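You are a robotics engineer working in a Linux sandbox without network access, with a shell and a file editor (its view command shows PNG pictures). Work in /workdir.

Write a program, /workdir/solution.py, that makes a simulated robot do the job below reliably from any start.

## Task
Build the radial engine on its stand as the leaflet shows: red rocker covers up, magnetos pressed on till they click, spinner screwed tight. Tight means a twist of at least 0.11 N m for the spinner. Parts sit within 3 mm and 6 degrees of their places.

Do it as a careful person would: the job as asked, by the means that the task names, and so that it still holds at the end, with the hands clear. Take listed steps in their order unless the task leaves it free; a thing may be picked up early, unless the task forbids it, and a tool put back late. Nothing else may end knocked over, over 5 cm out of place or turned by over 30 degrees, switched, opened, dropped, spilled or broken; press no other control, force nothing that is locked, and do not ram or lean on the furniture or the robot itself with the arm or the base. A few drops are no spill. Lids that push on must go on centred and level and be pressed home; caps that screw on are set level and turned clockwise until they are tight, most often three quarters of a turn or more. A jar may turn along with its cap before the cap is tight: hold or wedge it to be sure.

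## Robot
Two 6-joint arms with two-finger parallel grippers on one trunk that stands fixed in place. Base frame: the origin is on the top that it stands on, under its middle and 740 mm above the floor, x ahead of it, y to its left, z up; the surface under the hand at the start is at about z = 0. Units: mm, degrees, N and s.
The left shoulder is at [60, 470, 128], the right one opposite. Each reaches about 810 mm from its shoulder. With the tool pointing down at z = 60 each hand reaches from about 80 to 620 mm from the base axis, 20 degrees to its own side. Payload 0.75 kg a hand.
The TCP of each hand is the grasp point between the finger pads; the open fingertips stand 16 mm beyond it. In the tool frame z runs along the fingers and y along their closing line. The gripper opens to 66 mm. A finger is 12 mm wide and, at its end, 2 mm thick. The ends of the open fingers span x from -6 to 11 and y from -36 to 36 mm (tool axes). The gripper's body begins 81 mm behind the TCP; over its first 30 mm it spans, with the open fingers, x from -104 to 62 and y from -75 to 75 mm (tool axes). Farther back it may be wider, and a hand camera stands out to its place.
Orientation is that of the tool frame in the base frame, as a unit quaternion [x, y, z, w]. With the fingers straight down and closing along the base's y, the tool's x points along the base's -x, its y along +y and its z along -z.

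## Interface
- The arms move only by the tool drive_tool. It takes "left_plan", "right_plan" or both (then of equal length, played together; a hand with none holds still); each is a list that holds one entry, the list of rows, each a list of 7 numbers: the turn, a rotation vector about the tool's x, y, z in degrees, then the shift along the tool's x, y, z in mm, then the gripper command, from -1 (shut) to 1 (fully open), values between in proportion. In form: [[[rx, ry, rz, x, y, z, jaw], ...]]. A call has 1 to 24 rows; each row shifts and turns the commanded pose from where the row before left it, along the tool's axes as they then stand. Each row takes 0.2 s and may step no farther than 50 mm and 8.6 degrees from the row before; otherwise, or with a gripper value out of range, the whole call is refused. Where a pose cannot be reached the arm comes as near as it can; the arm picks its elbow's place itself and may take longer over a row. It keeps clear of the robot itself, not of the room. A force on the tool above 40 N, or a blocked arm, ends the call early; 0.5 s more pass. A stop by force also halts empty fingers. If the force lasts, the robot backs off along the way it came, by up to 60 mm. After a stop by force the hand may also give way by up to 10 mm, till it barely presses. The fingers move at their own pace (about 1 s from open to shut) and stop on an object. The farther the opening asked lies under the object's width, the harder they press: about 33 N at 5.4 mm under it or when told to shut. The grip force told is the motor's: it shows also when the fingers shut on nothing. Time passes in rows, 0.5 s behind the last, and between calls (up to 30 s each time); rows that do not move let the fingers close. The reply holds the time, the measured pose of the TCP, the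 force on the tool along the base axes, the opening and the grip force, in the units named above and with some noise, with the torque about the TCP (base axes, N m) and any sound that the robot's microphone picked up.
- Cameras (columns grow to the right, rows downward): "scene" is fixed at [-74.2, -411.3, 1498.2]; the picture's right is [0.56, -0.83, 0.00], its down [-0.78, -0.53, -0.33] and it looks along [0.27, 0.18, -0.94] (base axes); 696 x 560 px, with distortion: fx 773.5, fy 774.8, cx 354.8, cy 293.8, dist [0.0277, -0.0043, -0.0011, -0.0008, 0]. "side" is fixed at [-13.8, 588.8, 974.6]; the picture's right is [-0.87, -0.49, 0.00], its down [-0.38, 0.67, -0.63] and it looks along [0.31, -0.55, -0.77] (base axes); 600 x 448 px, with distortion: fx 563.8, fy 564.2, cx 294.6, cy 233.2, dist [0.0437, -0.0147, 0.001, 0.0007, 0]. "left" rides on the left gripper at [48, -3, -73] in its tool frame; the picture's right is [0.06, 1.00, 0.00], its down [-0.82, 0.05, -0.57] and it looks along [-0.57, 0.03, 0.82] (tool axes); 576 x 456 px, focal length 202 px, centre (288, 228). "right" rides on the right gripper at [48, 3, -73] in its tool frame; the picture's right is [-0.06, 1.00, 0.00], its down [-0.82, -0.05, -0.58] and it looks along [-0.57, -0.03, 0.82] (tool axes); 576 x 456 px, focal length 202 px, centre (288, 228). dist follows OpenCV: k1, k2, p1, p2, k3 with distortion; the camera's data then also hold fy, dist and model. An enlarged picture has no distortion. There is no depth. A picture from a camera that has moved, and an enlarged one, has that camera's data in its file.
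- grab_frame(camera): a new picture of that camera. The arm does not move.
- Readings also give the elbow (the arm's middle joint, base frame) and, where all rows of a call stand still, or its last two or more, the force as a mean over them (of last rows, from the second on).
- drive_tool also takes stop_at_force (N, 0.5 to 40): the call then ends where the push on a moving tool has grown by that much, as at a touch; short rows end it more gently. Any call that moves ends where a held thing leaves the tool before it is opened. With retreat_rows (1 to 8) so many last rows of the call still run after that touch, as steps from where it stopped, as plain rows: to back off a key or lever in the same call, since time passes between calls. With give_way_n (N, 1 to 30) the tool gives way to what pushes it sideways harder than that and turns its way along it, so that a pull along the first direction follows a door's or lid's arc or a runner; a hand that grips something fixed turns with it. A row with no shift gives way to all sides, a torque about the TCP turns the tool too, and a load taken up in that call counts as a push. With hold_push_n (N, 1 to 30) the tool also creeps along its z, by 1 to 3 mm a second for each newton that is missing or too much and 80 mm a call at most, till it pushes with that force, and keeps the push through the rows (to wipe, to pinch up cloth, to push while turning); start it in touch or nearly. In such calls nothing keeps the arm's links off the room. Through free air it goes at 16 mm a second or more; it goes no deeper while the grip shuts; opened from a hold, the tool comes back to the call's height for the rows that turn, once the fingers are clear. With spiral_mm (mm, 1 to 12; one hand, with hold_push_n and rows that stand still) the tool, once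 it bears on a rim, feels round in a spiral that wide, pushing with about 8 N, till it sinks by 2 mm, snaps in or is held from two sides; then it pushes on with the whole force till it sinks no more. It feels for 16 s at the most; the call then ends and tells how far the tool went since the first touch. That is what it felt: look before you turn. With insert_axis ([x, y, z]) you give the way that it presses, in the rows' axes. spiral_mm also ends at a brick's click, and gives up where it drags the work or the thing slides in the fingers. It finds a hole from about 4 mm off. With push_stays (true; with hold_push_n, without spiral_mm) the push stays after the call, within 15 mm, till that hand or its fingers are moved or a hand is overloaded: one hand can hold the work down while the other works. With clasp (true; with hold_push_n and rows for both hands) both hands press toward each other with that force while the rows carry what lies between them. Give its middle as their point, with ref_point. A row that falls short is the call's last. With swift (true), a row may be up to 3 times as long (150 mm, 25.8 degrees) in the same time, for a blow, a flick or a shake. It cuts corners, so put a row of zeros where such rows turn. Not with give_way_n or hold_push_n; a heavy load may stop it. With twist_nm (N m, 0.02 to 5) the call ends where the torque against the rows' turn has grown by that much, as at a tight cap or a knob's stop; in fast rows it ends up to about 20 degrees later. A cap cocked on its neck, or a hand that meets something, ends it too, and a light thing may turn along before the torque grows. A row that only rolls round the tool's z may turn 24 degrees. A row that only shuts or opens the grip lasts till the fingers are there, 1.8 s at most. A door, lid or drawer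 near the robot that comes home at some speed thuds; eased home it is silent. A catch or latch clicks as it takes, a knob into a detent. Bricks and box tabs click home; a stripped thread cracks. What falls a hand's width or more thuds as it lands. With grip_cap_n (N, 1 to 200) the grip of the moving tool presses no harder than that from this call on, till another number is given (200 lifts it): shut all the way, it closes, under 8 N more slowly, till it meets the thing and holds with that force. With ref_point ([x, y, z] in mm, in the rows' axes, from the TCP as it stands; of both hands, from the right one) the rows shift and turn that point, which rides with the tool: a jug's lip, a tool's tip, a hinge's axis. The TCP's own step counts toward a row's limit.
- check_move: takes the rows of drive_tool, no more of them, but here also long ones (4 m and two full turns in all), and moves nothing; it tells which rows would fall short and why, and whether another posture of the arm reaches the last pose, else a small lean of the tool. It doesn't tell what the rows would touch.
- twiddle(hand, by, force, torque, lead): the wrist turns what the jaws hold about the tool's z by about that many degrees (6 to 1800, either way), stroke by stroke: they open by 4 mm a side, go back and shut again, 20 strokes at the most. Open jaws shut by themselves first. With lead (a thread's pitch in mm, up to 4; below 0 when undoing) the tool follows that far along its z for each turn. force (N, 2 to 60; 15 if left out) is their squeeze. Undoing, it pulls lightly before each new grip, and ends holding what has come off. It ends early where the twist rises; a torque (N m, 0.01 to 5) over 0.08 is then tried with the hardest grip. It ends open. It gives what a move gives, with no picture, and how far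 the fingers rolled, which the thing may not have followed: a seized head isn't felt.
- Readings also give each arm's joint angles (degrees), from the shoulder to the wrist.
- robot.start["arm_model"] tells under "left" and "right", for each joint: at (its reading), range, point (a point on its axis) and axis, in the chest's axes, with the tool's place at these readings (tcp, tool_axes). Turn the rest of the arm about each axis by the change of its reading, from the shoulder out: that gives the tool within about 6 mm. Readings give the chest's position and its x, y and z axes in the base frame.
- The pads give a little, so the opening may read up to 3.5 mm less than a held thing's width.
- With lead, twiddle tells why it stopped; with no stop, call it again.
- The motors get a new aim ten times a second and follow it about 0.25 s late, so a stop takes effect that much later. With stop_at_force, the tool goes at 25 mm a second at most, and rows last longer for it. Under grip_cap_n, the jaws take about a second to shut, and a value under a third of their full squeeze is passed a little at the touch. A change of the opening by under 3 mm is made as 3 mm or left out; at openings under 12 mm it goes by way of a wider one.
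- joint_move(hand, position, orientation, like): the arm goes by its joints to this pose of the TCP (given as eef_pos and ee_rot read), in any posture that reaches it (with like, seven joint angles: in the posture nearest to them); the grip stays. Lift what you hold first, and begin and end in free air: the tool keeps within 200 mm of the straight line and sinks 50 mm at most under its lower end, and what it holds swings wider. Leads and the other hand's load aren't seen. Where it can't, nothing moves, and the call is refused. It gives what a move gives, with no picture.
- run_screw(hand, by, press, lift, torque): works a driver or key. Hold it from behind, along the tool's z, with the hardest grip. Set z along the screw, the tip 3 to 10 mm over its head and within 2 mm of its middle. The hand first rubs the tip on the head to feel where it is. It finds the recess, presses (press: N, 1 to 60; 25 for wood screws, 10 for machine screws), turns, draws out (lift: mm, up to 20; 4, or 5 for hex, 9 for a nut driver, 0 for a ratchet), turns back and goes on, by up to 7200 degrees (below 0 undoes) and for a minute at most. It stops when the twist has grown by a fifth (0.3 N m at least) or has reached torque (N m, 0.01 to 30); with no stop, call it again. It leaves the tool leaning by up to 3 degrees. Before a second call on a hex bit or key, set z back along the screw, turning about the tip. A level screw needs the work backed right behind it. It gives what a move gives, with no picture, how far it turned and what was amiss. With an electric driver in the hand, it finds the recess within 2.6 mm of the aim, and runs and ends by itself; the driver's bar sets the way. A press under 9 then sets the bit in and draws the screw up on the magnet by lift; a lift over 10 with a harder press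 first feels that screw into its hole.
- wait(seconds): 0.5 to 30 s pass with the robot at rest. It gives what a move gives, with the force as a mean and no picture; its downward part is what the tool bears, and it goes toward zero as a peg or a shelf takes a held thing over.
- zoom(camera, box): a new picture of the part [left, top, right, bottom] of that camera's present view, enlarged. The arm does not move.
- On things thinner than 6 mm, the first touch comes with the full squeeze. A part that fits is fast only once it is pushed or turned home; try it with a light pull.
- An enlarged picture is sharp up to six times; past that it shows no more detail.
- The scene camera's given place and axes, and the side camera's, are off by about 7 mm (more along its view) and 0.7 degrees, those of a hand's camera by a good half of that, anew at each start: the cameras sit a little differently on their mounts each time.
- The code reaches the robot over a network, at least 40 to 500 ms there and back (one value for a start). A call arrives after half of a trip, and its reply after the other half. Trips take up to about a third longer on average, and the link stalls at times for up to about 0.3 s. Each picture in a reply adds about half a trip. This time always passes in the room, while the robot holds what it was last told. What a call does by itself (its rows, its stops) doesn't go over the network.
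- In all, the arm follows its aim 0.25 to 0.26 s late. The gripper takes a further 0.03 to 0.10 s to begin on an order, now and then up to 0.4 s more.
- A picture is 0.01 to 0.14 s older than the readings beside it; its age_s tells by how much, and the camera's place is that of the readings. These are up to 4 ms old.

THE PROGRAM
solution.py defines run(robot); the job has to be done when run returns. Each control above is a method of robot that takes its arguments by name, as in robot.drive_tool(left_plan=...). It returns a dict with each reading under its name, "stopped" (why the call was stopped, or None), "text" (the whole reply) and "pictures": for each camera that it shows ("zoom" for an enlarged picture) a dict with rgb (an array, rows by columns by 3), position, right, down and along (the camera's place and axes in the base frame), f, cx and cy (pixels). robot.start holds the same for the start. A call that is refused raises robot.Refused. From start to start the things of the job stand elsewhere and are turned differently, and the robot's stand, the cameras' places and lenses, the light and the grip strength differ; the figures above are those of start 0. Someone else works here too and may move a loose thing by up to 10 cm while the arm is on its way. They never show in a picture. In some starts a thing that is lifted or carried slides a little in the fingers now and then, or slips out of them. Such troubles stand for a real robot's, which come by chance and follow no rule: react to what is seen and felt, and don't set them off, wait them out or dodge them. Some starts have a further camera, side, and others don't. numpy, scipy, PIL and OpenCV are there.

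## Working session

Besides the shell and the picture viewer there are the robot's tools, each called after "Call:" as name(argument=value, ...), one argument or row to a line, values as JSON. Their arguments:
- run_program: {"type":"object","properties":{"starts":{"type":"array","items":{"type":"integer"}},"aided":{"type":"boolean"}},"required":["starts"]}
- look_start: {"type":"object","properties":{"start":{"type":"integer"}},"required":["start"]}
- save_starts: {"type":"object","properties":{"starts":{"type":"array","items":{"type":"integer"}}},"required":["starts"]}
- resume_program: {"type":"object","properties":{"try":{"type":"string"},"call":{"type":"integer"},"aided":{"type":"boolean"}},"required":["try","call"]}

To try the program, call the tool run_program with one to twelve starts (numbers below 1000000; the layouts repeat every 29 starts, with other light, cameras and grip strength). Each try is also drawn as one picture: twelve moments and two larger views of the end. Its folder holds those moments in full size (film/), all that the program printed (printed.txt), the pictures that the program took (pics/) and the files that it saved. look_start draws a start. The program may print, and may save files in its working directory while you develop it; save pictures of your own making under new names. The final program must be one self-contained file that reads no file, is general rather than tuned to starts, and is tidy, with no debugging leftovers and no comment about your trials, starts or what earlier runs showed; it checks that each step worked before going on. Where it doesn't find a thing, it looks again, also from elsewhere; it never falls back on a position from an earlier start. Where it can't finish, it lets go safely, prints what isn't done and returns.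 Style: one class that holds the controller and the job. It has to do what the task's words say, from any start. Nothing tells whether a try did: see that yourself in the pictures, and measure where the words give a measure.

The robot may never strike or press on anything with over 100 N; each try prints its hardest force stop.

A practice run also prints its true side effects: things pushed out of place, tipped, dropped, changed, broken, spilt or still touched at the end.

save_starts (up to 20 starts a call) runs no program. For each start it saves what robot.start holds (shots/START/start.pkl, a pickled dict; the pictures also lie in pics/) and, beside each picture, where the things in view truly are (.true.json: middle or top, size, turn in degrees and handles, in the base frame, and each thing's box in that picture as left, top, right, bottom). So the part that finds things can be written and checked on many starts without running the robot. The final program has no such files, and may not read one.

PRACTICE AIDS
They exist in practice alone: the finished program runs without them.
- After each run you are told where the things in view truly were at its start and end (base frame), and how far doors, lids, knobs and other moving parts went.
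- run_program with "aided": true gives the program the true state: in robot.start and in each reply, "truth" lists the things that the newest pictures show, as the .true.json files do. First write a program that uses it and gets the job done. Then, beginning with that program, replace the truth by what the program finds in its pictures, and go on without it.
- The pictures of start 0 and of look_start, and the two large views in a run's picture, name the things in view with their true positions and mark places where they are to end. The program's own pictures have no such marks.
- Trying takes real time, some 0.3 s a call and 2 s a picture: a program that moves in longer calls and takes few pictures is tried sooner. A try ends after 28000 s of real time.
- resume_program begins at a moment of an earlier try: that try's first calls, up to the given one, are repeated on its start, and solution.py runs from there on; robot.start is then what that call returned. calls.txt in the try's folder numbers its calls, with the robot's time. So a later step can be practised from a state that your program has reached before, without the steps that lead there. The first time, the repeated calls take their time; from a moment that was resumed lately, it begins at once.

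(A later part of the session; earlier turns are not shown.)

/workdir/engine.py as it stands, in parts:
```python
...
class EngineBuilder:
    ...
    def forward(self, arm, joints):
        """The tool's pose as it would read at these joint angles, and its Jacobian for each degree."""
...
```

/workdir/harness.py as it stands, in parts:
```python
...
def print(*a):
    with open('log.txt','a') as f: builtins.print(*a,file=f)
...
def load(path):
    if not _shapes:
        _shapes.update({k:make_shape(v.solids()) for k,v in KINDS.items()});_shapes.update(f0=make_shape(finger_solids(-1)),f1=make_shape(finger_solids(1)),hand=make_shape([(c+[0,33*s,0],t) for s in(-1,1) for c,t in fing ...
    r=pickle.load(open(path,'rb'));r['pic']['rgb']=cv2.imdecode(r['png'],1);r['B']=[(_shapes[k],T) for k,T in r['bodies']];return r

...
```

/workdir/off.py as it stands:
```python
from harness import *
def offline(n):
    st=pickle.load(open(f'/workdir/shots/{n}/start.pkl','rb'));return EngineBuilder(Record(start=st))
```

Call:
run_program(
  starts=[29,30,36,38,56,41],
)

```text
start 29: the program ran to its end; ended at 1396 s after 1024 calls; force stops 0; side effects: none; picture: runs/026_start29/film.png
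truly, at the start (base frame, mm): engine stand middle [332.0, -189.0, 75.0], turned -109.0 degrees; exhaust ring middle [290.0, -427.0, 15.0], turned -91.0 degrees; cam drum middle [290.0, -427.0, 20.0], turned -91.0 degrees; engine cylinder middle [198.0, -39.0, 24.0], turned -79.0 degrees; engine cylinder middle [180.0, 53.0, 24.0], turned -79.0 degrees; engine cylinder middle [263.0, -27.0, 24.0], turned -79.0 degrees; engine cylinder middle [245.0, 66.0, 24.0], turned -79.0 degrees; engine cylinder middle [328.0, -14.0, 24.0], turned -79.0 degrees; engine cylinder middle [310.0, 78.0, 24.0], turned -79.0 degrees; engine cylinder middle [393.0, -2.0, 24.0], turned -79.0 degrees; front crankcase middle [441.0, -409.0, 23.0], turned -91.0 degrees; planet gear middle [333.0, -556.0, 14.0], turned -91.0 degrees; planet gear middle [381.0, -557.0, 14.0], turned -91.0 degrees; planet gear middle [429.0, -558.0, 14.0], turned -91.0 degrees; sun gear middle [477.0, -560.0, 19.0], turned -91.0 degrees; nose case middle [386.0, 94.0, 24.0], turned -79.0 degrees
truly, at the end (base frame, mm): engine stand middle [332.0, -189.0, 75.0], turned -109.0 degrees; exhaust ring middle [332.0, -189.0, 41.0], turned 160.0 degrees; cam drum middle [332.0, -189.0, 58.0], turned -154.0 degrees; engine cylinder middle [382.0, -157.0, 64.0], turned 33.0 degrees; engine cylinder middle [338.0, -130.0, 64.0], turned 84.0 degrees; engine cylinder middle [353.0, -245.0, 64.0], turned -70.0 degrees; engine cylinder middle [389.0, -208.0, 64.0], turned -19.0 degrees; engine cylinder middle [274.0, -196.0, 64.0], turned -173.0 degrees; engine cylinder middle [290.0, -148.0, 64.0], turned 136.0 degrees; engine cylinder middle [302.0, -240.0, 64.0], turned -122.0 degrees; front crankcase middle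 [330.0, -188.0, 85.0], turned -109.0 degrees; planet gear middle [349.0, -195.0, 94.0], turned -178.0 degrees; planet gear middle [328.0, -172.0, 94.0], turned -56.0 degrees; planet gear middle [429.0, -558.0, 14.0], turned -91.0 degrees; sun gear middle [477.0, -560.0, 19.0], turned -91.0 degrees; nose case middle [387.0, 94.0, 24.0], turned -79.0 degrees
Trying again: a move was cut short: stopped in row 8 (right hand): the arm was blocked (upper arm on something outside); the commanded pose is now the measured one.
Trying again: the cylinder does not go on in this hold.
Trying again: the cover is not where it was.
Trying again: the planet is not where it was.
Trying again: a move was cut short: stopped in row 8 (right hand): the arm was blocked (upper arm on something outside); the commanded pose is now the measured one.
Trying again: the planet is not where it was.
Trying again: a move was cut short: stopped in row 8 (right hand): the arm was blocked (upper arm on something outside); the commanded pose is now the measured one.
Trying again: the planet is not where it was.
Trying again: no planet is to be found.
Trying again: no planet is to be found.
Trying again: no planet is to be found.
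Trying again: no planet is to be found.
Giving up: no planet is to be found. Not done: planet, sun, nose, propeller, spinner.
t 1396.2 real 1372

start 30: the program ran to its end; ended at 955 s after 721 calls; force stops 0; side effects: none; picture: runs/026_start30/film.png
truly, at the start (base frame, mm): engine stand middle [403.0, -259.0, 75.0], turned -99.0 degrees; exhaust ring middle [261.0, -442.0, 15.0], turned -92.0 degrees; cam drum middle [261.0, -442.0, 20.0], turned -92.0 degrees; engine cylinder middle [204.0, -66.0, 24.0], turned -89.0 degrees; engine cylinder middle [203.0, 28.0, 24.0], turned -89.0 degrees; engine cylinder middle [270.0, -65.0, 24.0], turned -89.0 degrees; engine cylinder middle [269.0, 29.0, 24.0], turned -89.0 degrees; engine cylinder middle [336.0, -64.0, 24.0], turned -89.0 degrees; engine cylinder middle [335.0, 30.0, 24.0], turned -89.0 degrees; engine cylinder middle [402.0, -63.0, 24.0], turned -89.0 degrees; front crankcase middle [411.0, -426.0, 23.0], turned -92.0 degrees; planet gear middle [302.0, -571.0, 14.0], turned -92.0 degrees; planet gear middle [350.0, -573.0, 14.0], turned -92.0 degrees; planet gear middle [398.0, -575.0, 14.0], turned -92.0 degrees; sun gear middle [445.0, -577.0, 19.0], turned -92.0 degrees; nose case middle [413.0, 32.0, 24.0], turned -89.0 degrees
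truly, at the end (base frame, mm): engine stand middle [403.0, -259.0, 75.0], turned -99.0 degrees; exhaust ring middle [403.0, -259.0, 41.0], turned -11.0 degrees; cam drum middle [403.0, -258.0, 58.0], turned -146.0 degrees; engine cylinder middle [400.0, -200.0, 64.0], turned 94.0 degrees; engine cylinder middle [355.0, -225.0, 64.0], turned 145.0 degrees; engine cylinder middle [462.0, -269.0, 64.0], turned -9.0 degrees; engine cylinder middle [382.0, -314.0, 64.0], turned -111.0 degrees; engine cylinder middle [433.0, -310.0, 64.0], turned -61.0 degrees; engine cylinder middle [347.0, -276.0, 64.0], turned -163.0 degrees; engine cylinder middle [447.0, -219.0, 64.0], turned 41.0 degrees; front crankcase middle [401.0, -258.0, 85.0], turned -99.0 degrees; planet gear middle [302.0, -571.0, 14.0], turned -92.0 degrees; planet gear middle [350.0, -573.0, 14.0], turned -92.0 degrees; planet gear middle [398.0, -575.0, 14.0], turned -92.0 degrees; sun gear middle [446.0, -577.0, 19.0], turned -92.0 degrees; nose case middle [413.0, 32.0, 24.0], turned -89.0 degrees
Trying again: the cylinder is not where it was.
Trying again: the magneto does not go on in this hold.
Trying again: it found no way there; nothing moved.
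Trying again: it found no way there; nothing moved.
Trying again: it found no way there; nothing moved.
Trying again: the magneto did not come well between the fingers.
Trying again: it found no way there; nothing moved.
Trying again: the magneto did not come well between the fingers.
Trying again: the magneto did not come well between the fingers.
Trying again: it found no way there; nothing moved.
Trying again: the magneto did not come well between the fingers.
Trying again: the magneto did not come well between the fingers.
Trying again: the magneto did not come well between the fingers.
Giving up: it found no way there; nothing moved. Not done: magneto, planet, sun, nose, propeller, spinner.
t 954.9 real 947

start 36: the program ran to its end; ended at 946 s after 662 calls; force stops 0; side effects: none; picture: runs/026_start36/film.png
truly, at the start (base frame, mm): engine stand middle [395.0, -183.0, 75.0], turned -104.0 degrees; exhaust ring middle [261.0, -408.0, 15.0], turned -91.0 degrees; cam drum middle [261.0, -408.0, 20.0], turned -91.0 degrees; engine cylinder middle [201.0, 38.0, 24.0], turned -102.0 degrees; engine cylinder middle [220.0, 130.0, 24.0], turned -102.0 degrees; engine cylinder middle [265.0, 24.0, 24.0], turned -102.0 degrees; engine cylinder middle [285.0, 116.0, 24.0], turned -102.0 degrees; engine cylinder middle [330.0, 11.0, 24.0], turned -102.0 degrees; engine cylinder middle [349.0, 103.0, 24.0], turned -102.0 degrees; engine cylinder middle [395.0, -3.0, 24.0], turned -102.0 degrees; front crankcase middle [411.0, -389.0, 23.0], turned -91.0 degrees; planet gear middle [304.0, -537.0, 14.0], turned -91.0 degrees; planet gear middle [352.0, -538.0, 14.0], turned -91.0 degrees; planet gear middle [400.0, -539.0, 14.0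], turned -91.0 degrees; sun gear middle [448.0, -540.0, 19.0], turned -91.0 degrees; nose case middle [426.0, 88.0, 24.0], turned -102.0 degrees
truly, at the end (base frame, mm): engine stand middle [395.0, -183.0, 75.0], turned -104.0 degrees; exhaust ring middle [395.0, -183.0, 41.0], turned -1.0 degrees; cam drum middle [395.0, -183.0, 58.0], turned 30.0 degrees; engine cylinder middle [453.0, -197.0, 64.0], turned -14.0 degrees; engine cylinder middle [368.0, -236.0, 64.0], turned -118.0 degrees; engine cylinder middle [397.0, -124.0, 64.0], turned 88.0 degrees; engine cylinder middle [337.0, -195.0, 64.0], turned -168.0 degrees; engine cylinder middle [443.0, -148.0, 64.0], turned 37.0 degrees; engine cylinder middle [350.0, -145.0, 64.0], turned 140.0 degrees; engine cylinder middle [420.0, -237.0, 64.0], turned -65.0 degrees; front crankcase middle [393.0, -182.0, 87.0], turned -105.0 degrees; planet gear middle [304.0, -537.0, 14.0], turned -91.0 degrees; planet gear middle [352.0, -538.0, 14.0], turned -91.0 degrees; planet gear middle [400.0, -539.0, 14.0], turned -91.0 degrees; sun gear middle [448.0, -540.0, 19.0], turned -91.0 degrees; nose case middle [426.0, 88.0, 24.0], turned -102.0 degrees
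Trying again: the cylinder does not go on in this hold.
Trying again: the magneto does not go on in this hold.
Trying again: the magneto did not come well between the fingers.
Trying again: the magneto did not come well between the fingers.
Trying again: it found no way there; nothing moved.
Trying again: the magneto did not come well between the fingers.
Trying again: it found no way there; nothing moved.
Trying again: it found no way there; nothing moved.
Giving up: it found no way there; nothing moved. Not done: magneto, planet, sun, nose, propeller, spinner.
Trying again: it found no way there; nothing moved.
Trying again: it found no way there; nothing moved.
The hands are not clear: it found no way there; nothing moved.
t 945.7 real 924

start 38: the program ran to its end; ended at 674 s after 458 calls; force stops 0; side effects: radial cylinder is still touched; picture: runs/026_start38/film.png
truly, at the start (base frame, mm): engine stand middle [337.0, -198.0, 75.0], turned -118.0 degrees; exhaust ring middle [295.0, -399.0, 15.0], turned -93.0 degrees; cam drum middle [295.0, -399.0, 20.0], turned -93.0 degrees; engine cylinder middle [199.0, 59.0, 24.0], turned -106.0 degrees; engine cylinder middle [226.0, 149.0, 24.0], turned -106.0 degrees; engine cylinder middle [263.0, 41.0, 24.0], turned -106.0 degrees; engine cylinder middle [289.0, 131.0, 24.0], turned -106.0 degrees; engine cylinder middle [326.0, 22.0, 24.0], turned -106.0 degrees; engine cylinder middle [352.0, 113.0, 24.0], turned -106.0 degrees; engine cylinder middle [390.0, 4.0, 24.0], turned -106.0 degrees; front crankcase middle [446.0, -386.0, 23.0], turned -93.0 degrees; planet gear middle [333.0, -530.0, 14.0], turned -93.0 degrees; planet gear middle [381.0, -532.0, 14.0], turned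 -93.0 degrees; planet gear middle [429.0, -535.0, 14.0], turned -93.0 degrees; sun gear middle [476.0, -538.0, 19.0], turned -93.0 degrees; nose case middle [428.0, 92.0, 24.0], turned -106.0 degrees
truly, at the end (base frame, mm): engine stand middle [337.0, -198.0, 75.0], turned -118.0 degrees; exhaust ring middle [337.0, -198.0, 41.0], turned -31.0 degrees; cam drum middle [337.0, -198.0, 58.0], turned -136.0 degrees; engine cylinder middle [350.0, -260.0, 117.0], turned -76.0 degrees; engine cylinder middle [226.0, 149.0, 24.0], turned -106.0 degrees; engine cylinder middle [248.0, 67.0, 24.0], turned -104.0 degrees; engine cylinder middle [302.0, -150.0, 64.0], turned 126.0 degrees; engine cylinder middle [392.0, -174.0, 64.0], turned 24.0 degrees; engine cylinder middle [390.0, -226.0, 64.0], turned -28.0 degrees; engine cylinder middle [353.0, -141.0, 64.0], turned 75.0 degrees; front crankcase middle [446.0, -386.0, 23.0], turned -93.0 degrees; planet gear middle [333.0, -530.0, 14.0], turned -93.0 degrees; planet gear middle [381.0, -532.0, 14.0], turned -93.0 degrees; planet gear middle [429.0, -535.0, 14.0], turned -93.0 degrees; sun gear middle [476.0, -538.0, 19.0], turned -93.0 degrees; nose case middle [428.0, 92.0, 24.0], turned -106.0 degrees
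Trying again: the cylinder is not where it was.
Trying again: the cylinder does not go on in this hold.
Trying again: a way is out of reach.
Trying again: a way is out of reach.
Trying again: a way is out of reach.
Trying again: a way is out of reach.
Trying again: a way is out of reach.
Giving up: a way is out of reach. Not done: cylinder, cover, magneto, planet, sun, nose, propeller, spinner.
Trying again: a way is out of reach.
Trying again: a way is out of reach.
The hands are not clear: a way is out of reach.
t 673.6 real 603

start 56: the program ran to its end; ended at 1341 s after 964 calls; force stops 0; side effects: none; picture: runs/026_start56/film.png
truly, at the start (base frame, mm): engine stand middle [413.0, -182.0, 75.0], turned -65.0 degrees; exhaust ring middle [265.0, -374.0, 15.0], turned -96.0 degrees; cam drum middle [265.0, -374.0, 20.0], turned -96.0 degrees; engine cylinder middle [178.0, 50.0, 24.0], turned -106.0 degrees; engine cylinder middle [204.0, 140.0, 24.0], turned -106.0 degrees; engine cylinder middle [241.0, 31.0, 24.0], turned -106.0 degrees; engine cylinder middle [268.0, 122.0, 24.0], turned -106.0 degrees; engine cylinder middle [305.0, 13.0, 24.0], turned -106.0 degrees; engine cylinder middle [331.0, 103.0, 24.0], turned -106.0 degrees; engine cylinder middle [368.0, -6.0, 24.0], turned -106.0 degrees; front crankcase middle [416.0, -367.0, 23.0], turned -96.0 degrees; planet gear middle [298.0, -506.0, 14.0], turned -96.0 degrees; planet gear middle [346.0, -510.0, 14.0], turned -96.0 degrees; planet gear middle [393.0, -515.0, 14.0], turned -96.0 degrees; sun gear middle [441.0, -520.0, 19.0], turned -96.0 degrees; nose case middle [406.0, 82.0, 24.0], turned -106.0 degrees
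truly, at the end (base frame, mm): engine stand middle [413.0, -184.0, 75.0], turned -67.0 degrees; exhaust ring middle [413.0, -184.0, 41.0], turned -178.0 degrees; cam drum middle [413.0, -184.0, 58.0], turned -163.0 degrees; engine cylinder middle [465.0, -212.0, 64.0], turned -28.0 degrees; engine cylinder middle [354.0, -181.0, 64.0], turned 178.0 degrees; engine cylinder middle [468.0, -161.0, 64.0], turned 23.0 degrees; engine cylinder middle [375.0, -229.0, 64.0], turned -130.0 degrees; engine cylinder middle [429.0, -126.0, 64.0], turned 75.0 degrees; engine cylinder middle [378.0, -136.0, 64.0], turned 126.0 degrees; engine cylinder middle [424.0, -242.0, 64.0], turned -80.0 degrees; front crankcase middle [411.0, -185.0, 85.0], turned -67.0 degrees; planet gear middle [430.0, -177.0, 94.0], turned -77.0 degrees; planet gear middle [399.0, -173.0, 94.0], turned 59.0 degrees; planet gear middle [411.0, -201.0, 94.0], turned -15.0 degrees; sun gear middle [413.0, -184.0, 99.0], turned -34.0 degrees; nose case middle [414.0, -184.0, 104.0], turned 172.0 degrees
Trying again: the drum is not where it was.
The engine is built.
t 1341.3 real 1662

start 41: the program ran to its end; ended at 792 s after 640 calls; force stops 0; side effects: none; picture: runs/026_start41/film.png
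truly, at the start (base frame, mm): engine stand middle [403.0, -199.0, 75.0], turned -111.0 degrees; exhaust ring middle [247.0, -406.0, 15.0], turned -90.0 degrees; cam drum middle [247.0, -406.0, 20.0], turned -90.0 degrees; engine cylinder middle [201.0, -42.0, 24.0], turned -70.0 degrees; engine cylinder middle [169.0, 46.0, 24.0], turned -70.0 degrees; engine cylinder middle [263.0, -20.0, 24.0], turned -70.0 degrees; engine cylinder middle [231.0, 68.0, 24.0], turned -70.0 degrees; engine cylinder middle [325.0, 2.0, 24.0], turned -70.0 degrees; engine cylinder middle [294.0, 91.0, 24.0], turned -70.0 degrees; engine cylinder middle [387.0, 24.0, 24.0], turned -70.0 degrees; front crankcase middle [396.0, -383.0, 23.0], turned -90.0 degrees; planet gear middle [294.0, -533.0, 14.0], turned -90.0 degrees; planet gear middle [342.0, -533.0, 14.0], turned -90.0 degrees; planet gear middle [390.0, -533.0, 14.0], turned -90.0 degrees; sun gear middle [438.0, -532.0, 19.0], turned -90.0 degrees; nose case middle [367.0, 118.0, 24.0], turned -70.0 degrees
truly, at the end (base frame, mm): engine stand middle [404.0, -199.0, 75.0], turned -111.0 degrees; exhaust ring middle [404.0, -199.0, 41.0], turned 132.0 degrees; cam drum middle [404.0, -198.0, 58.0], turned 160.0 degrees; engine cylinder middle [413.0, -140.0, 64.0], turned 82.0 degrees; engine cylinder middle [460.0, -220.0, 64.0], turned -22.0 degrees; engine cylinder middle [455.0, -168.0, 64.0], turned 31.0 degrees; engine cylinder middle [363.0, -155.0, 64.0], turned 133.0 degrees; engine cylinder middle [423.0, -255.0, 64.0], turned -72.0 degrees; engine cylinder middle [345.0, -203.0, 64.0], turned -175.0 degrees; engine cylinder middle [371.0, -248.0, 64.0], turned -124.0 degrees; front crankcase middle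 [402.0, -198.0, 85.0], turned -111.0 degrees; planet gear middle [294.0, -533.0, 14.0], turned -90.0 degrees; planet gear middle [342.0, -533.0, 14.0], turned -90.0 degrees; planet gear middle [390.0, -533.0, 14.0], turned -90.0 degrees; sun gear middle [438.0, -532.0, 19.0], turned -90.0 degrees; nose case middle [367.0, 118.0, 24.0], turned -70.0 degrees
Trying again: a move was cut short: stopped in row 13 (right hand): the arm was blocked (upper arm on something outside); the commanded pose is now the measured one.
Trying again: it found no way there; nothing moved.
Trying again: it found no way there; nothing moved.
Trying again: it found no way there; nothing moved.
Trying again: it found no way there; nothing moved.
Trying again: it found no way there; nothing moved.
Trying again: it found no way there; nothing moved.
Giving up: it found no way there; nothing moved. Not done: magneto, planet, sun, nose, propeller, spinner.
t 791.8 real 827
```

```bash
cd /workdir; for s in 29 41; do echo "=== $s"; sed -n '1,/checkpoint start/p' runs/026_start$s/log.txt | grep -v '^   s' | awk '/^  \[/{sc=sc" "$0; sub(/.*score /,"",sc); s2=s2" "substr(sc,1,4); sc=""; next}{print $0, s2; s2=""}' | cut -c1-130 | sed 's/  */ /g'; done
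```

```text
=== 29
SEARCH ['ring', 'drum', 'cylinder', 'propeller', 'nose', 'cover', 'spinner', 'sun', 'magneto', 'planet'] (np.float64(341.345538122
FOUND ring [ 298. -426.] 0 -> [ 299.4 -425.2 7.9] 0 overlap 0.00 0.43 0.43
FOUND drum [ 298. -428.] 0 -> [ 299.6 -425.3 8. ] 0 overlap 0.00 0.40 0.39
FOUND cylinder [400. -6.] -72 -> [398.6 -0.3 8. ] -78 overlap 0.00 0.34 0.34
FOUND cylinder [272. -30.] -80 -> [270.7 -25.6 8.1] -78 overlap 0.00 0.31 0.31
FOUND cylinder [256. 62.] -80 -> [253.1 65.6 8. ] -78 overlap 0.00 0.35 0.34
FOUND cylinder [336. -18.] -72 -> [336.1 -15.1 8. ] -78 overlap 0.00 0.33 0.33
FOUND cylinder [208. -42.] -80 -> [207.2 -39.8 8.1] -78 overlap 0.00 0.31 0.31
FOUND cylinder [318. 74.] -72 -> [318.2 77. 7.9] -78 overlap 0.00 0.34 0.34
FOUND cylinder [190. 50.] -80 -> [189.9 52.2 8. ] -78 overlap 0.00 0.36 0.36
FOUND propeller [284. 148.] 12 -> [280.1 147.8 7.8] 12 overlap 0.00 0.53 0.55
FOUND nose [394. 86.] 0 -> [394.9 92.2 7.8] 0 overlap 0.00 0.58 0.58
FOUND cover [ 450. -412.] -88 -> [ 450.2 -411.2 7.8] -90 overlap 0.00 0.38 0.38
FOUND spinner [ 426. -500.] 0 -> [ 425.2 -500.1 7.9] 0 overlap 0.00 0.51 0.51
FOUND sun [ 482. -560.] 0 -> [ 483.8 -561.1 7.8] -7 overlap 0.00 0.34 0.34
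FOUND magneto [ 242. -558.] 0 -> [ 240.4 -554.4 7.9] 0 overlap 0.00 0.44 0.45
FOUND magneto [ 290. -542.] 0 -> [ 290.6 -555.5 8. ] 0 overlap 0.00 0.45 0.45
MIRAGE planet [ 236. -330.] 0 -> [ 236. -330. 8.] 0 overlap 0.00 0.03 0.05
MIRAGE planet [ 374. -334.] 0 -> [ 374. -334. 8.] 0 overlap 0.00 0.02 0.05
FOUND planet [ 336. -548.] 0 -> [ 340.1 -556.9 8. ] 8 overlap 0.00 0.28 0.28
MIRAGE planet [ 472. -338.] 0 -> [ 472. -338. 8.] 0 overlap 0.00 0.03 0.04
FOUND planet [ 384. -552.] 0 -> [ 387.4 -557.8 8. ] 8 overlap 0.00 0.30 0.30
SEARCH ['planet'] (np.float64(341.3455381220025), np.float64(-191.19099999761798)) 4 
 STOPPED 82 drive_tool stopped in row 8 (right hand): the arm was blocked (upper arm on something outside); the commanded pose i
!! Trying again: a move was cut short: stopped in row 8 (right hand): the arm was blocked (upper arm on something outside); the co
== checkpoint start call 82 t 117.8 real 102 
=== 41
SEARCH ['ring', 'drum', 'cylinder', 'propeller', 'nose', 'cover', 'spinner', 'sun', 'magneto', 'planet'] (np.float64(409.240682498
FOUND ring [ 252. -404.] 0 -> [ 251.9 -405.2 8. ] 0 overlap 0.00 0.49 0.49
FOUND drum [ 254. -408.] 0 -> [ 252.1 -405. 8. ] 0 overlap 0.00 0.48 0.48
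FOUND cylinder [332. -2.] -64 -> [328.8 2.7 8. ] -70 overlap 0.00 0.35 0.35
FOUND cylinder [392. 20.] -64 -> [390.6 24.5 8. ] -70 overlap 0.00 0.37 0.36
FOUND cylinder [270. -22.] -72 -> [267.9 -20.9 8. ] -70 overlap 0.00 0.36 0.36
FOUND cylinder [208. -44.] -72 -> [206.4 -43.1 8.1] -70 overlap 0.00 0.37 0.37
FOUND cylinder [302. 88.] -72 -> [298.9 89.3 8. ] -70 overlap 0.00 0.35 0.35
FOUND cylinder [240. 64.] -72 -> [237.5 66.9 8. ] -70 overlap 0.00 0.38 0.38
MIRAGE cylinder [430. 8.] -168 -> [430. 8. 8.] -168 overlap 0.12 0.10 0.10
MIRAGE cylinder [318. 42.] 112 -> [318. 42. 8.] 112 overlap 0.33 0.17 0.17
MIRAGE cylinder [422. -6.] 160 -> [422. -6. 8.] 160 overlap 0.17 0.07 0.05
FOUND propeller [252. 156.] 20 -> [250. 154.6 7.9] 19 overlap 0.00 0.55 0.55
FOUND nose [370. 112.] 0 -> [372.3 115.8 7.8] 0 overlap 0.00 0.65 0.65
FOUND cover [ 404. -384.] -88 -> [ 402.9 -384.8 7.9] -89 overlap 0.00 0.44 0.44
FOUND spinner [ 382. -472.] 0 -> [ 381.3 -474.5 7.9] 0 overlap 0.00 0.57 0.57
FOUND sun [ 442. -534.] 0 -> [ 442.3 -534. 7.9] -6 overlap 0.00 0.38 0.38
FOUND magneto [ 250. -536.] 0 -> [ 248.4 -535. 8. ] 0 overlap 0.00 0.52 0.53
MIRAGE magneto [494. -82.] 0 -> [494. -82. 8.] 0 overlap 0.00 -0.0 0.01
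MIRAGE magneto [ 250. -516.] 0 -> [ 248.4 -535. 8. ] 0 overlap 1.00 0.28 0.40
MIRAGE magneto [392. -54.] 0 -> [392. -54. 8.] 0 overlap 0.00 0.02 0.09
FOUND planet [ 350. -530.] 0 -> [ 346.1 -534. 8. ] 9 overlap 0.00 0.28 0.28
MIRAGE planet [ 394. -530.] 0 -> [ 394. -530. 8.] 0 overlap 0.00 0.23 0.23
FOUND planet [ 300. -532.] 0 -> [ 298.3 -534.3 8. ] 10 overlap 0.00 0.27 0.27
MIRAGE planet [ 478. -428.] 0 -> [ 478. -428. 8.] 0 overlap 0.00 -0.0 0.00
MIRAGE planet [ 504. -384.] 0 -> [ 504. -384. 8.] 0 overlap 0.00 0.01 0.07
SEARCH ['cylinder', 'magneto', 'planet'] (np.float64(409.24068249830447), np.float64(-200.53041511763223)) 4 
FOUND cylinder [166. 40.] -80 -> [174.7 45.3 8.7] -70 overlap 0.00 0.36 0.35
 STOPPED 92 drive_tool stopped in row 13 (right hand): the arm was blocked (upper arm on something outside); the commanded pose 
!! Trying again: a move was cut short: stopped in row 13 (right hand): the arm was blocked (upper arm on something outside); the c
SEARCH ['planet'] (np.float64(407.9219874085621), np.float64(-201.4672216586455)) 4 
MIRAGE planet [ 396. -534.] 0 -> [ 396. -534. 8.] 0 overlap 0.00 0.24 0.24
MIRAGE planet [454. -88.] 0 -> [454. -88. 8.] 0 overlap 0.00 0.01 0.01
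MIRAGE planet [ 472. -456.] 0 -> [ 472. -456. 8.] 0 overlap 0.00 -0.0 -0.0
MIRAGE planet [ 478. -430.] 0 -> [ 478. -430. 8.] 0 overlap 0.00 -0.0 0.00
MIRAGE planet [534. -92.] 0 -> [534. -92. 8.] 0 overlap 0.00 0.02 0.02
SEARCH ['planet'] (np.float64(407.9219874085621), np.float64(-201.4672216586455)) 4 
FOUND planet [ 396. -528.] 0 -> [ 394.3 -533.1 7.4] 9 overlap 0.00 0.25 0.24
== checkpoint start call 131 t 176.8 real 156 
```

```bash
cd /workdir && sed -n '/STEP 10/,$p' runs/026_start41/log.txt | grep -v '^   s' | cut -c1-150 | sed 's/  */ /g' | head -50; tail -22 runs/026_start41/calls.txt | cut -c1-330 | head -8
```

```text
STEP 10 magneto
PICK right magneto [ 250. -533. 8.] tool z [-0. -0.14 -0.99] yaw 90
 [240] t=711.9 magneto score 0.51 n285 tw [-0.76 0.59 0.16 -0.02 0.1 0. ] sd [0.7 0.7 0.8 0.2 0.2 0.1] 0.1s
 [241] t=711.9 magneto score 0.51 n286 tw [-0.76 0.59 0.12 -0.05 0.11 0. ] sd [6. 6. 0.8 0.3 0.4 0.1] 0.3s
 [242] t=713.7 magneto score 0.52 n316 tw [-0.13 -0.17 0.34 -0.04 0.03 0. ] sd [0.4 0.4 0.6 0.1 0.1 0.1] 0.1s
 [243] t=713.7 magneto score 0.52 n317 tw [-0.14 -0.17 0.33 -0.05 0.05 0. ] sd [6. 6. 0.7 0.3 0.3 0.1] 0.3s
 lower to 0.0 -> True
 [244] t=721.0 magneto held score 0.55 n321 tw [ 0.45 0.2 0.3 0.14 -0.04 -0. ] sd [1. 1. 0.8 1.5 1.5 0.1] 0.2s
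 [245] t=721.0 magneto held score 0.56 n318 tw [ 0.45 0.2 0.3 0.14 -0.03 -0.3 ] sd [1.6 4.6 4.1 8.1 3.4 3. ] 0.3s
in hand [ 0.01 1.36 -0.66 0.39 -0.01 0.37] 14.9 33.2
 [246] t=729.7 magneto held score 0.42 n319 tw [ 0.01 -0.03 0.15 0. -0.03 -0.01] sd [0.3 0.4 0.6 0.5 0.5 0.1] 0.1s
 [247] t=729.7 magneto held score 0.43 n319 tw [ 0.01 -0.03 0.14 -0. -0.04 -1.47] sd [1.3 4.5 4. 8. 3. 3. ] 0.3s
 [248] t=729.7 stand score 0.27 n272 tw [ 0.35 0.12 -0.07 -0. -0.04 -0.44] sd [0.7 0.7 0.4 0.1 0.1 0.3] 0.3s
 [249] t=729.7 stand score 0.27 n268 tw [ 0.37 0.09 -0.01 -0. -0.08 -0.58] sd [6. 6. 0.5 0.3 0.3 6. ] 0.3s
 [250] t=729.7 cover fitted score 0.30 n217 tw [-0.39 -0.41 0.41 0.03 -0.05 0.09] sd [0.2 0.2 0.4 0.2 0.2 0.2] 0.1s
 [251] t=729.7 cover fitted score 0.33 n211 tw [-0.55 -0.55 0.8 -0.18 0.18 0.17] sd [2. 2. 4. 5. 5. 5.] 0.2s
 lower to 9.0 -> True
 lower to 4.0 -> True
 SOUND 604 heard: snap
 lower to -0.3 -> True
slid True [-0.12 0.26 0.05 0. 0.05 -0.14] [2.4, 1.6, 7.6] 14.9 742.1
 [252] t=746.0 stand score 0.29 n267 tw [-0.01 0.25 -0.12 0.04 0.02 -0.21] sd [0.5 0.5 0.3 0.1 0.1 0.3] 0.3s
 [253] t=746.0 stand score 0.29 n263 tw [ 0.03 0.29 -0.11 0.06 0. -0.3 ] sd [6. 6. 0.4 0.3 0.3 6. ] 0.3s
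 [254] t=746.0 cover fitted score 0.28 n372 tw [-0.18 -0.21 0.26 -0.02 -0.06 0.26] sd [0.2 0.2 0.3 0.1 0.1 0.2] 0.1s
 [255] t=746.0 cover fitted score 0.26 n361 tw [-0.16 -0.25 0.27 -0.15 -0.12 0.7 ] sd [2. 2. 4. 5. 5. 5.] 0.2s
 [256] t=746.0 magneto fitted score 0.38 n313 tw [ 0.33 0.08 -0.32 0.01 -0.01 0. ] sd [0.5 0.5 1.1 1. 1. 0.1] 0.2s
 [257] t=746.0 magneto fitted score 0.37 n313 tw [ 0.33 0.08 -0.32 0.01 -0.01 -0. ] sd [2.1 2.1 4.1 5.1 5.1 0.1] 0.2s
left True [ 0.31 0.05 -0.24 0.01 -0.01 -0. ] [3.5, 3.4, -4.3] 22.9 746.0
== checkpoint 10 call 610 t 746.0 real 773
STEP 11 magneto
PICK right magneto [ 196. -544. 8.] tool z [-0.07 -0.27 -0.96] yaw 75
 [258] t=756.8 magneto score 0.49 n261 tw [ 3.12 10.57 0.12 -0.28 0.25 -0. ] sd [5. 5. 4.1 2. 2. 0.1] 0.3s
 [259] t=756.8 magneto score 0.49 n261 tw [ 3.14 10.59 0.11 -0.25 0.22 -0. ] sd [7.8 7.8 4.1 2. 2. 0.1] 0.3s
!! Trying again: it found no way there; nothing moved.
STEP 11 magneto
PICK right magneto [ 199. -534. 8.] tool z [-0.04 -0.14 -0.99] yaw 75
 [260] t=762.1 magneto score 0.52 n281 tw [ 0.25 -0.11 -0.28 0.07 -0.1 0. ] sd [0.5 0.5 1. 0.2 0.2 0.1] 0.1s
 [261] t=762.1 magneto score 0.52 n281 tw [ 0.27 -0.1 -0.25 0.09 -0.15 0. ] sd [6. 6. 1. 0.4 0.4 0.1] 0.2s
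!! Trying again: it found no way there; nothing moved.
STEP 11 magneto
PICK right magneto [ 199. -534. 8.] tool z [-0.04 -0.14 -0.99] yaw 75
 [262] t=766.9 magneto score 0.50 n289 tw [-0.06 0.23 -0.18 0.03 -0.01 -0. ] sd [0.3 0.3 0.8 0.1 0.1 0.1] 0.1s
 [263] t=766.9 magneto score 0.51 n288 tw [-0.05 0.23 -0.17 0.04 -0.02 -0. ] sd [6. 6. 0.9 0.3 0.3 0.1] 0.3s
!! Trying again: it found no way there; nothing moved.
STEP 11 magneto
PICK right magneto [ 199. -534. 8.] tool z [-0.04 -0.14 -0.99] yaw 75
 [264] t=772.1 magneto score 0.51 n271 tw [ 0.12 -0.2 -0.33 0.03 -0.04 -0. ] sd [0.3 0.3 0.7 0.1 0.1 0.1] 0.1s
 [265] t=772.1 magneto score 0.51 n273 tw [ 0.13 -0.19 -0.32 0.06 -0.07 -0. ] sd [6. 6. 0.8 0.3 0.3 0.1] 0.2s
!! Trying again: it found no way there; nothing moved.
STEP 11 magneto
612 756.8 s drive_tool
613 756.9 s zoom
614 758.5 s drive_tool
615 762.1 s drive_tool
616 762.2 s zoom
617 763.6 s drive_tool
618 766.9 s drive_tool
619 767.0 s zoom
```

```bash
cd /workdir && cat > mv2.py <<'EOF'
import pickle,sys,glob,numpy as np
from off import *
np.set_printoptions(precision=1,suppress=True,linewidth=200)
b=offline(0)
def moves(run):
    f=open(run+'/moves.pkl','rb')
    while True:
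        try: yield pickle.load(f)
        except EOFError: return
if __name__=='__main__':
  for run in sorted(glob.glob('runs/'+sys.argv[1]+'*')):
    for m in moves(run):
        e=m['target']-m['q']
        if m['free'] and np.abs(e).max()>float(sys.argv[2]):
            arm=b.right if m['arm']=='right' else b.left
            print(run[5:],m['t'],m['arm'][0],m['held'],'tgt',m['target'],'err',e,'tcp',b.forward(arm,m['target'])[0][:3,3].round())
  print(b.right.limits.T,b.right.pivots)
EOF
python mv2.py 02[56] 1.6 | cut -c1-210
```

```text
025_start36 371.5 r None tgt [  74.6   47.6   51.3    0.7   63.9 -179.2] err [-0.2  0.2  1.2  1.3 -1.5 -6.3] tcp [222. 126.  49.]
025_start36 393.3 r None tgt [ 61.2  48.4  45.    6.1  64.2 168.4] err [-0.9  5.3 -8.9  3.7  3.4 -6.5] tcp [351. 100.  81.]
025_start36 395.4 r None tgt [ 60.9  49.4  49.6   7.7  59.  164.6] err [-0.9  6.3 -8.8  3.7  3.5 -7. ] tcp [350.  98.  48.]
025_start36 408.2 r cylinder tgt [ 61.   44.3  58.2   4.6  56.  170.6] err [-0.1  3.5 -5.3  2.3  2.2 -4.3] tcp [348.  77.  51.]
025_start36 409.9 r cylinder tgt [ 60.3  45.   57.1   8.1  57.1 164.3] err [ 0.1  3.4 -5.9  1.1  1.9 -3.2] tcp [346.  79.  50.]
025_start36 429.3 r None tgt [ 60.9  48.1  45.6   7.2  64.2 165.6] err [-0.   4.3 -8.5  0.3  3.2 -2.1] tcp [350.  98.  81.]
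025_start36 431.6 r None tgt [ 61.1  45.9  56.1   6.6  55.6 167.4] err [-0.   2.1 -6.5  0.7  2.6 -2.2] tcp [346.  88.  48.]
025_start36 437.6 r cylinder tgt [ 61.3  42.2  62.7   6.2  54.7 171.2] err [-0.2  1.9 -3.6  0.6  0.8 -2.9] tcp [335.  69.  47.]
025_start36 439.5 r cylinder tgt [ 59.6  43.4  60.6  10.   56.9 161.8] err [ 0.2  1.4 -4.1 -1.1  0.8 -1.1] tcp [342.  68.  47.]
025_start36 454.7 r None tgt [ 61.6  51.7  37.1   4.   74.4 170.2] err [ 0.1  3.4 -7.8 -0.6  2.1 -0.2] tcp [348.  90.  82.]
025_start36 456.8 r None tgt [ 62.2  48.1  50.5   3.1  64.5 173.2] err [-0.1  1.1 -4.4 -0.5  0.4 -0.7] tcp [339.  81.  49.]
025_start36 464.9 r cylinder tgt [ 61.8  46.1  54.3   2.8  64.6 173.4] err [-0.1  0.8 -3.3 -0.2 -0.1 -0.4] tcp [338.  67.  47.]
025_start36 466.6 r cylinder tgt [ 62.2  46.9  52.5   2.2  65.9 174.3] err [-0.1  0.5 -4.   0.   0.2 -0.3] tcp [336.  69.  47.]
025_start36 480.2 r None tgt [ 61.9  41.5  57.8   4.5  57.9 172.5] err [-0.  -0.2 -2.3  0.3 -0.4  0.1] tcp [339.  80.  81.]
025_start43 20.8 r None tgt [ 34.1  26.3  33.    1.2 123.   34.3] err [ 0.3 -0.4  1.6 -0.2 -0.9 -0.2] tcp [ 420. -223.  324.]
025_start48 222.5 r None tgt [ 63.4  48.8  41.9  14.   76.1 134.6] err [-0.   0.5 -2.1 -0.   0.9  0.5] tcp [292.  97.  88.]
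025_start48 898.9 r nose tgt [  59.4   60.2   30.6   -7.6   58.3 -161.9] err [ 0.  -0.7  2.7 -0.6 -1.4  0.5] tcp [431. 115.  52.]
025_start53 904.8 r None tgt [  68.2   54.4   37.   -21.5   66.  -136.2] err [-0.1  0.3 -1.7 -0.   0.7 -0.7] tcp [365. 114.  75.]
026_start29 50.9 r None tgt [70.7 12.5 80.6  0.9 89.5  2.1] err [-0.  -1.6  0.9  0.8 -0.4 -0.2] tcp [194. -78. 193.]
026_start29 53.4 r None tgt [ 64.4  36.7  41.7   0.9 104.    2.2] err [ 0.1 -1.1  1.7  0.7 -1.4  0.2] tcp [279.  -6. 194.]
026_start29 56.0 r None tgt [ 75.8  31.7  50.6   0.9 100.2   2.2] err [-0.  -1.9  1.2  0.8 -0.9  0. ] tcp [179.  12. 193.]
026_start29 61.3 r None tgt [ 58.9  35.7  43.7   0.9 103.2   2.2] err [ 0.3 -2.   1.2  0.6 -0.6 -0. ] tcp [321. -32. 193.]
026_start29 866.0 r None tgt [ 59.   20.3  42.6   3.7 121.2  62.3] err [-0.8 -0.9  2.3  0.5 -1.5 -0.5] tcp [ 263. -111.  327.]
026_start29 868.8 r None tgt [ 43.3  21.6  40.4   3.1 122.7  46.4] err [-0.6 -1.1  1.7  0.3 -1.2 -0.7] tcp [ 355. -179.  327.]
026_start29 882.2 r None tgt [ 51.9  37.9  39.7   0.7 105.    1.2] err [-0.4 -0.7  1.9  0.2 -1.4 -0.2] tcp [376. -63. 194.]
026_start29 895.0 r None tgt [ 61.1  21.9  40.    2.  123.5  23.6] err [-1.  -1.5  1.9  0.5 -1.1 -0.6] tcp [ 255. -106.  327.]
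026_start29 898.2 r None tgt [ 29.5  20.3  42.7  -1.1 122.3 -29.4] err [-0.4 -1.   2.5  0.1 -1.6 -0.3] tcp [ 417. -272.  327.]
026_start29 913.0 l None tgt [ 12.3 -23.1 106.9   0.   96.3  12.2] err [ 1.9 -0.1  0.1 -1.2  0.1  1.9] tcp [290. 420. 260.]
026_start29 1061.7 r None tgt [ 59.   20.3  42.6   3.7 121.2  62.3] err [-0.2 -0.9  2.4  0.5 -1.3 -0.3] tcp [ 263. -111.  327.]
026_start29 1064.1 r None tgt [ 43.3  21.6  40.4   3.1 122.7  46.3] err [ 0.  -1.   1.9  0.4 -1.3 -0.2] tcp [ 355. -179.  327.]
026_start29 1078.4 r None tgt [ 52.3  39.3  37.1   0.7 106.1   1.2] err [-0.  -1.8  3.   0.3 -2.  -0.1] tcp [375. -58. 194.]
026_start29 1095.7 r None tgt [ 29.5  20.3  42.6  -1.1 122.3 -29.5] err [-0.2  0.2 -1.6  0.4  0.6 -0.3] tcp [ 417. -272.  327.]
026_start29 1115.8 r None tgt [22.4 27.3 57.9  0.7 97.4  1.2] err [ 0.3 -1.6 -0.1  0.2 -0.  -0.1] tcp [ 503. -285.  193.]
026_start29 1126.9 r None tgt [ 59.   20.3  42.6   3.7 121.2  62.3] err [-0.3  0.4 -2.2  0.5  0.9 -0.1] tcp [ 263. -111.  327.]
026_start29 1157.2 r None tgt [ 61.1  21.9  40.    2.  123.5  23.6] err [ 0.2  0.4 -2.   0.3  0.9 -0.2] tcp [ 255. -106.  327.]
026_start29 1175.1 l None tgt [ 12.3 -23.1 106.9   0.   96.3  12.2] err [ 1.9 -0.2  0.2 -1.1  0.2  1.8] tcp [290. 420. 260.]
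026_start29 1241.6 l None tgt [ 12.3 -23.1 106.9   0.   96.3  12.2] err [ 1.7 -0.3  0.3 -1.2  0.1  1.6] tcp [290. 420. 260.]
026_start29 1264.4 r None tgt [ 43.3  21.6  40.4   3.1 122.7  46.3] err [ 0.   0.  -1.7  0.5  0.8 -0.4] tcp [ 355. -179.  327.]
026_start29 1309.6 l None tgt [ 12.3 -23.1 106.9   0.   96.3  12.2] err [ 1.9 -0.1 -0.3 -1.2  0.3  2. ] tcp [290. 420. 260.]
026_start29 1319.6 r None tgt [ 53.1  38.6  38.3   0.7 105.6   1.2] err [-0.1 -0.1 -1.9  0.3  0.8 -0.1] tcp [369. -55. 194.]
026_start29 1332.7 r None tgt [ 43.3  21.6  40.4   3.1 122.7  46.3] err [ 0.1 -0.3 -1.6  0.7  0.8  0. ] tcp [ 355. -179.  327.]
026_start29 1362.8 r None tgt [ 29.5  20.3  42.6  -1.1 122.3 -29.5] err [-0.1  0.1 -1.8  0.4  1.  -0.3] tcp [ 417. -272.  327.]
026_start29 1377.6 l None tgt [ 12.3 -23.1 106.9   0.   96.3  12.2] err [ 1.7 -0.3  0.1 -1.1  0.1  1.6] tcp [290. 420. 260.]
026_start30 660.3 r magneto tgt [  6.1 -22.7 151.5 -33.   67.9 -48.8] err [-1.5  1.4  1.3 -0.2 -2.8  0.6] tcp [ 204. -556.   72.]
026_start30 661.8 r magneto tgt [  5.3 -22.9 151.3 -32.5  67.7 -50.1] err [-1.7  0.7  1.  -0.1 -2.5  0. ] tcp [ 204. -556.   72.]
026_start30 683.9 r None tgt [  4.2 -25.8 149.9 -31.6  70.3 -52.5] err [-1.  -0.3  0.6 -0.1 -1.8  0.3] tcp [ 204. -558.   86.]
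026_start30 713.1 r None tgt [  4.9 -20.6 154.6 -34.1  62.5 -45.9] err [ 0.3  1.4  0.9 -1.1 -2.2  1.8] tcp [ 198. -558.   52.]
026_start30 729.9 r None tgt [-27.8 -24.4  95.2  -1.1 111.3 -24.6] err [-1.  -2.5  4.8  0.8 -3.  -1.2] tcp [ 241. -569.  325.]
026_start30 744.6 r None tgt [  4.5 -26.8 150.8 -31.6  70.8 -52.1] err [ 5.5  1.5  2.3 -4.9 -2.9 -9.5] tcp [ 199. -558.   85.]
026_start30 809.4 r None tgt [-27.9 -24.3  95.1  -1.  111.3 -24.7] err [-0.3 -0.6  2.1  0.6 -1.7 -0.2] tcp [ 241. -570.  325.]
026_start30 812.4 r None tgt [-36.7 -43.3 132.5   0.5  90.3   3.2] err [-0.3  0.5  1.9  0.3 -1.5 -0.6] tcp [ 173. -552.  192.]
026_start30 820.1 r None tgt [  4.4 -26.8 150.8 -31.5  70.7 -52.2] err [ 0.7  1.1  1.5 -0.6 -2.2  1.4] tcp [ 199. -558.   85.]
026_start30 822.0 r None tgt [  4.4 -20.6 154.5 -33.8  62.5 -46.4] err [ 0.1  1.4  0.8 -0.3 -2.2  1. ] tcp [ 198. -558.   52.]
026_start30 835.3 r None tgt [-27.9 -24.4  95.2  -1.1 111.3 -24.6] err [-1.2 -2.2  3.3  1.1 -2.3 -1.6] tcp [ 241. -570.  325.]
026_start30 846.4 r None tgt [  4.4 -26.8 150.8 -31.5  70.7 -52.2] err [ 4.3  1.6  1.8 -4.1 -2.5 -7.7] tcp [ 199. -558.   85.]
026_start30 853.8 r None tgt [  5.2 -21.2 155.  -34.5  62.1 -44.8] err [-0.1  2.1  0.6 -0.3 -2.4  1.8] tcp [ 199. -558.   52.]
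026_start30 871.6 r None tgt [-27.9 -24.3  95.1  -1.1 111.3 -24.6] err [-0.5 -2.7  5.5  0.3 -3.3  0.2] tcp [ 241. -570.  325.]
026_start30 882.5 r None tgt [  4.4 -26.8 150.8 -31.6  70.7 -52.1] err [  7.4   0.9   3.   -6.4  -3.2 -10.5] tcp [ 199. -558.   85.]
026_start30 885.3 r None tgt [  4.4 -20.6 154.4 -33.7  62.5 -46.6] err [ 3.5  2.4  2.  -4.1 -4.7 -2.3] tcp [ 199. -558.   52.]
026_start30 908.8 r None tgt [-27.8 -24.4  95.2  -1.  111.3 -24.6] err [ 4.9 -0.1  1.3 -1.6 -0.9 -1.9] tcp [ 241. -569.  325.]
026_start30 920.1 r None tgt [  0.1 -28.5 151.8 -32.7  69.2 -55.8] err [ 5.7 -0.2  2.6 -5.1 -2.9 -9.1] tcp [ 193. -570.   85.]
026_start30 922.9 r None tgt [  0.6 -22.9 156.2 -35.9  60.5 -48.2] err [ 3.1  2.3  3.1 -5.  -6.1 -1.3] tcp [ 193. -570.   52.]
026_start30 937.6 r None tgt [-31.4 -24.2  95.   -1.3 111.1 -28.2] err [ 5.8 -0.5  1.2 -2.9 -1.9 -1.6] tcp [ 235. -582.  325.]
026_start30 948.8 r None tgt [  0.2 -28.5 151.8 -32.8  69.3 -55.6] err [ 5.2 -0.3  2.7 -5.3 -3.1 -9.6] tcp [ 193. -571.   85.]
026_start30 954.9 r None tgt [ 11.8 -22.8 106.6   0.4  95.7  15.7] err [ 0.1 -1.6 -0.9  0.3  0.9 -0.9] tcp [ 293. -420.  261.]
026_start36 88.1 r None tgt [-10.2  -6.9 105.3  -0.5  82.3   5.8] err [-0.   0.9 -1.6 -0.9  0.5 -0.4] tcp [ 372. -528.  190.]
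026_start36 752.8 r magneto tgt [-10.6 -30.9 149.7 -10.3  63.4 -76.4] err [-0.2  1.   1.5 -0.3 -2.1  1. ] tcp [ 205. -529.   75.]
026_start36 754.8 r magneto tgt [-10.9 -30.1 149.2 -10.   63.9 -76.9] err [-0.7 -0.1  1.2  0.3 -1.9 -0.2] tcp [ 206. -530.   74.]
026_start36 854.7 r None tgt [-17.9 -25.6  96.2  -1.6 112.9 -12.9] err [ 0.3 -1.6  2.9  0.5 -1.3 -0.1] tcp [ 244. -535.  325.]
026_start36 858.1 r None tgt [-23.8 -45.7 133.7  -0.6  92.7   4.8] err [ 0.8 -0.8  2.5  0.  -1.2  0.5] tcp [ 173. -522.  191.]
026_start36 865.7 r None tgt [-11.6 -34.  148.3  -9.3  67.2 -77.8] err [ 0.6  0.5  1.8 -0.1 -2.1  0.9] tcp [ 202. -529.   89.]
026_start36 867.9 r None tgt [-11.6 -29.6 152.9 -10.2  58.3 -76.1] err [ 0.6  1.1  1.2 -0.1 -2.3  1. ] tcp [ 201. -530.   56.]
026_start36 885.2 r None tgt [-17.8 -25.6  96.2  -1.6 113.  -12.8] err [-0.7 -3.2  3.7  0.5 -1.6 -0.3] tcp [ 244. -535.  325.]
026_start36 888.7 r None tgt [-24.5 -45.5 133.7  -0.6  92.6   4.8] err [-0.3 -1.5 -1.   0.3  2.1 -0.5] tcp [ 173. -524.  191.]
026_start36 896.4 r None tgt [-11.5 -34.  148.4  -9.3  67.3 -77.7] err [  2.7   2.4   2.   -2.1  -5.4 -24.7] tcp [ 201. -529.   89.]
026_start36 903.0 r None tgt [-11.7 -34.1 148.4  -9.3  67.3 -77.9] err [-0.5 -1.4 -2.1  0.6  2.7 -0.9] tcp [ 201. -530.   89.]
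026_start36 921.0 r None tgt [-17.8 -25.6  96.2  -1.6 113.  -12.8] err [-0.5 -3.3  3.4  0.9 -0.8 -0.6] tcp [ 244. -534.  325.]
026_start36 924.4 r None tgt [-24.5 -45.5 133.7  -0.6  92.6   4.8] err [-0.3 -1.5 -1.5  0.3  2.5 -1.2] tcp [ 173. -524.  191.]
026_start36 931.8 r None tgt [-11.6 -34.  148.4  -9.3  67.1 -77.8] err [  2.7   2.2   2.1  -2.4  -5.7 -30.2] tcp [ 201. -529.   89.]
026_start38 52.9 r None tgt [ 68.4  34.3  46.4   0.5 101.1  -0.7] err [ 0.  -1.7  1.4  0.5 -0.8  0.1] tcp [246.   3. 191.]
026_start41 58.6 r None tgt [ 72.8  37.8  40.2   0.8 103.2  -0.7] err [-0.6 -1.1  2.7  0.5 -1.8 -0.4] tcp [211.  28. 191.]
026_start41 61.1 r None tgt [ 61.9  39.7  36.8   0.7 104.8  -0.7] err [-0.2 -1.5  2.7  0.4 -1.4 -0.4] tcp [305.  -6. 191.]
026_start41 107.4 r None tgt [ 24.9  24.3  36.4  -1.4 123.  -36.8] err [-0.2 -0.6  1.9  0.  -1.4 -0.8] tcp [ 449. -294.  324.]
026_start41 132.9 r None tgt [ 51.3  24.8  35.7   3.5 122.7  52.1] err [-0.4 -2.1  4.7 -0.1 -2.9 -0.6] tcp [ 321. -128.  324.]
026_start56 1076.3 l None tgt [ 12.4 -23.9 108.4  -0.5  96.   11.5] err [ 0.8  1.2 -1.6 -0.8  0.7  0.6] tcp [285. 423. 256.]
[[-175. -104.    2. -175. -105. -175.]
 [ 175.   70.  178.  175.  126.  175.]] [[  59.9 -470.    80.1]
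 [  59.9 -470.   128.1]
 [  90.7 -446.6  431.5]
 [ 239.8 -332.9  501.1]
 [ 314.4 -276.1  535.9]
 [ 313.3 -277.1  431.2]]
```

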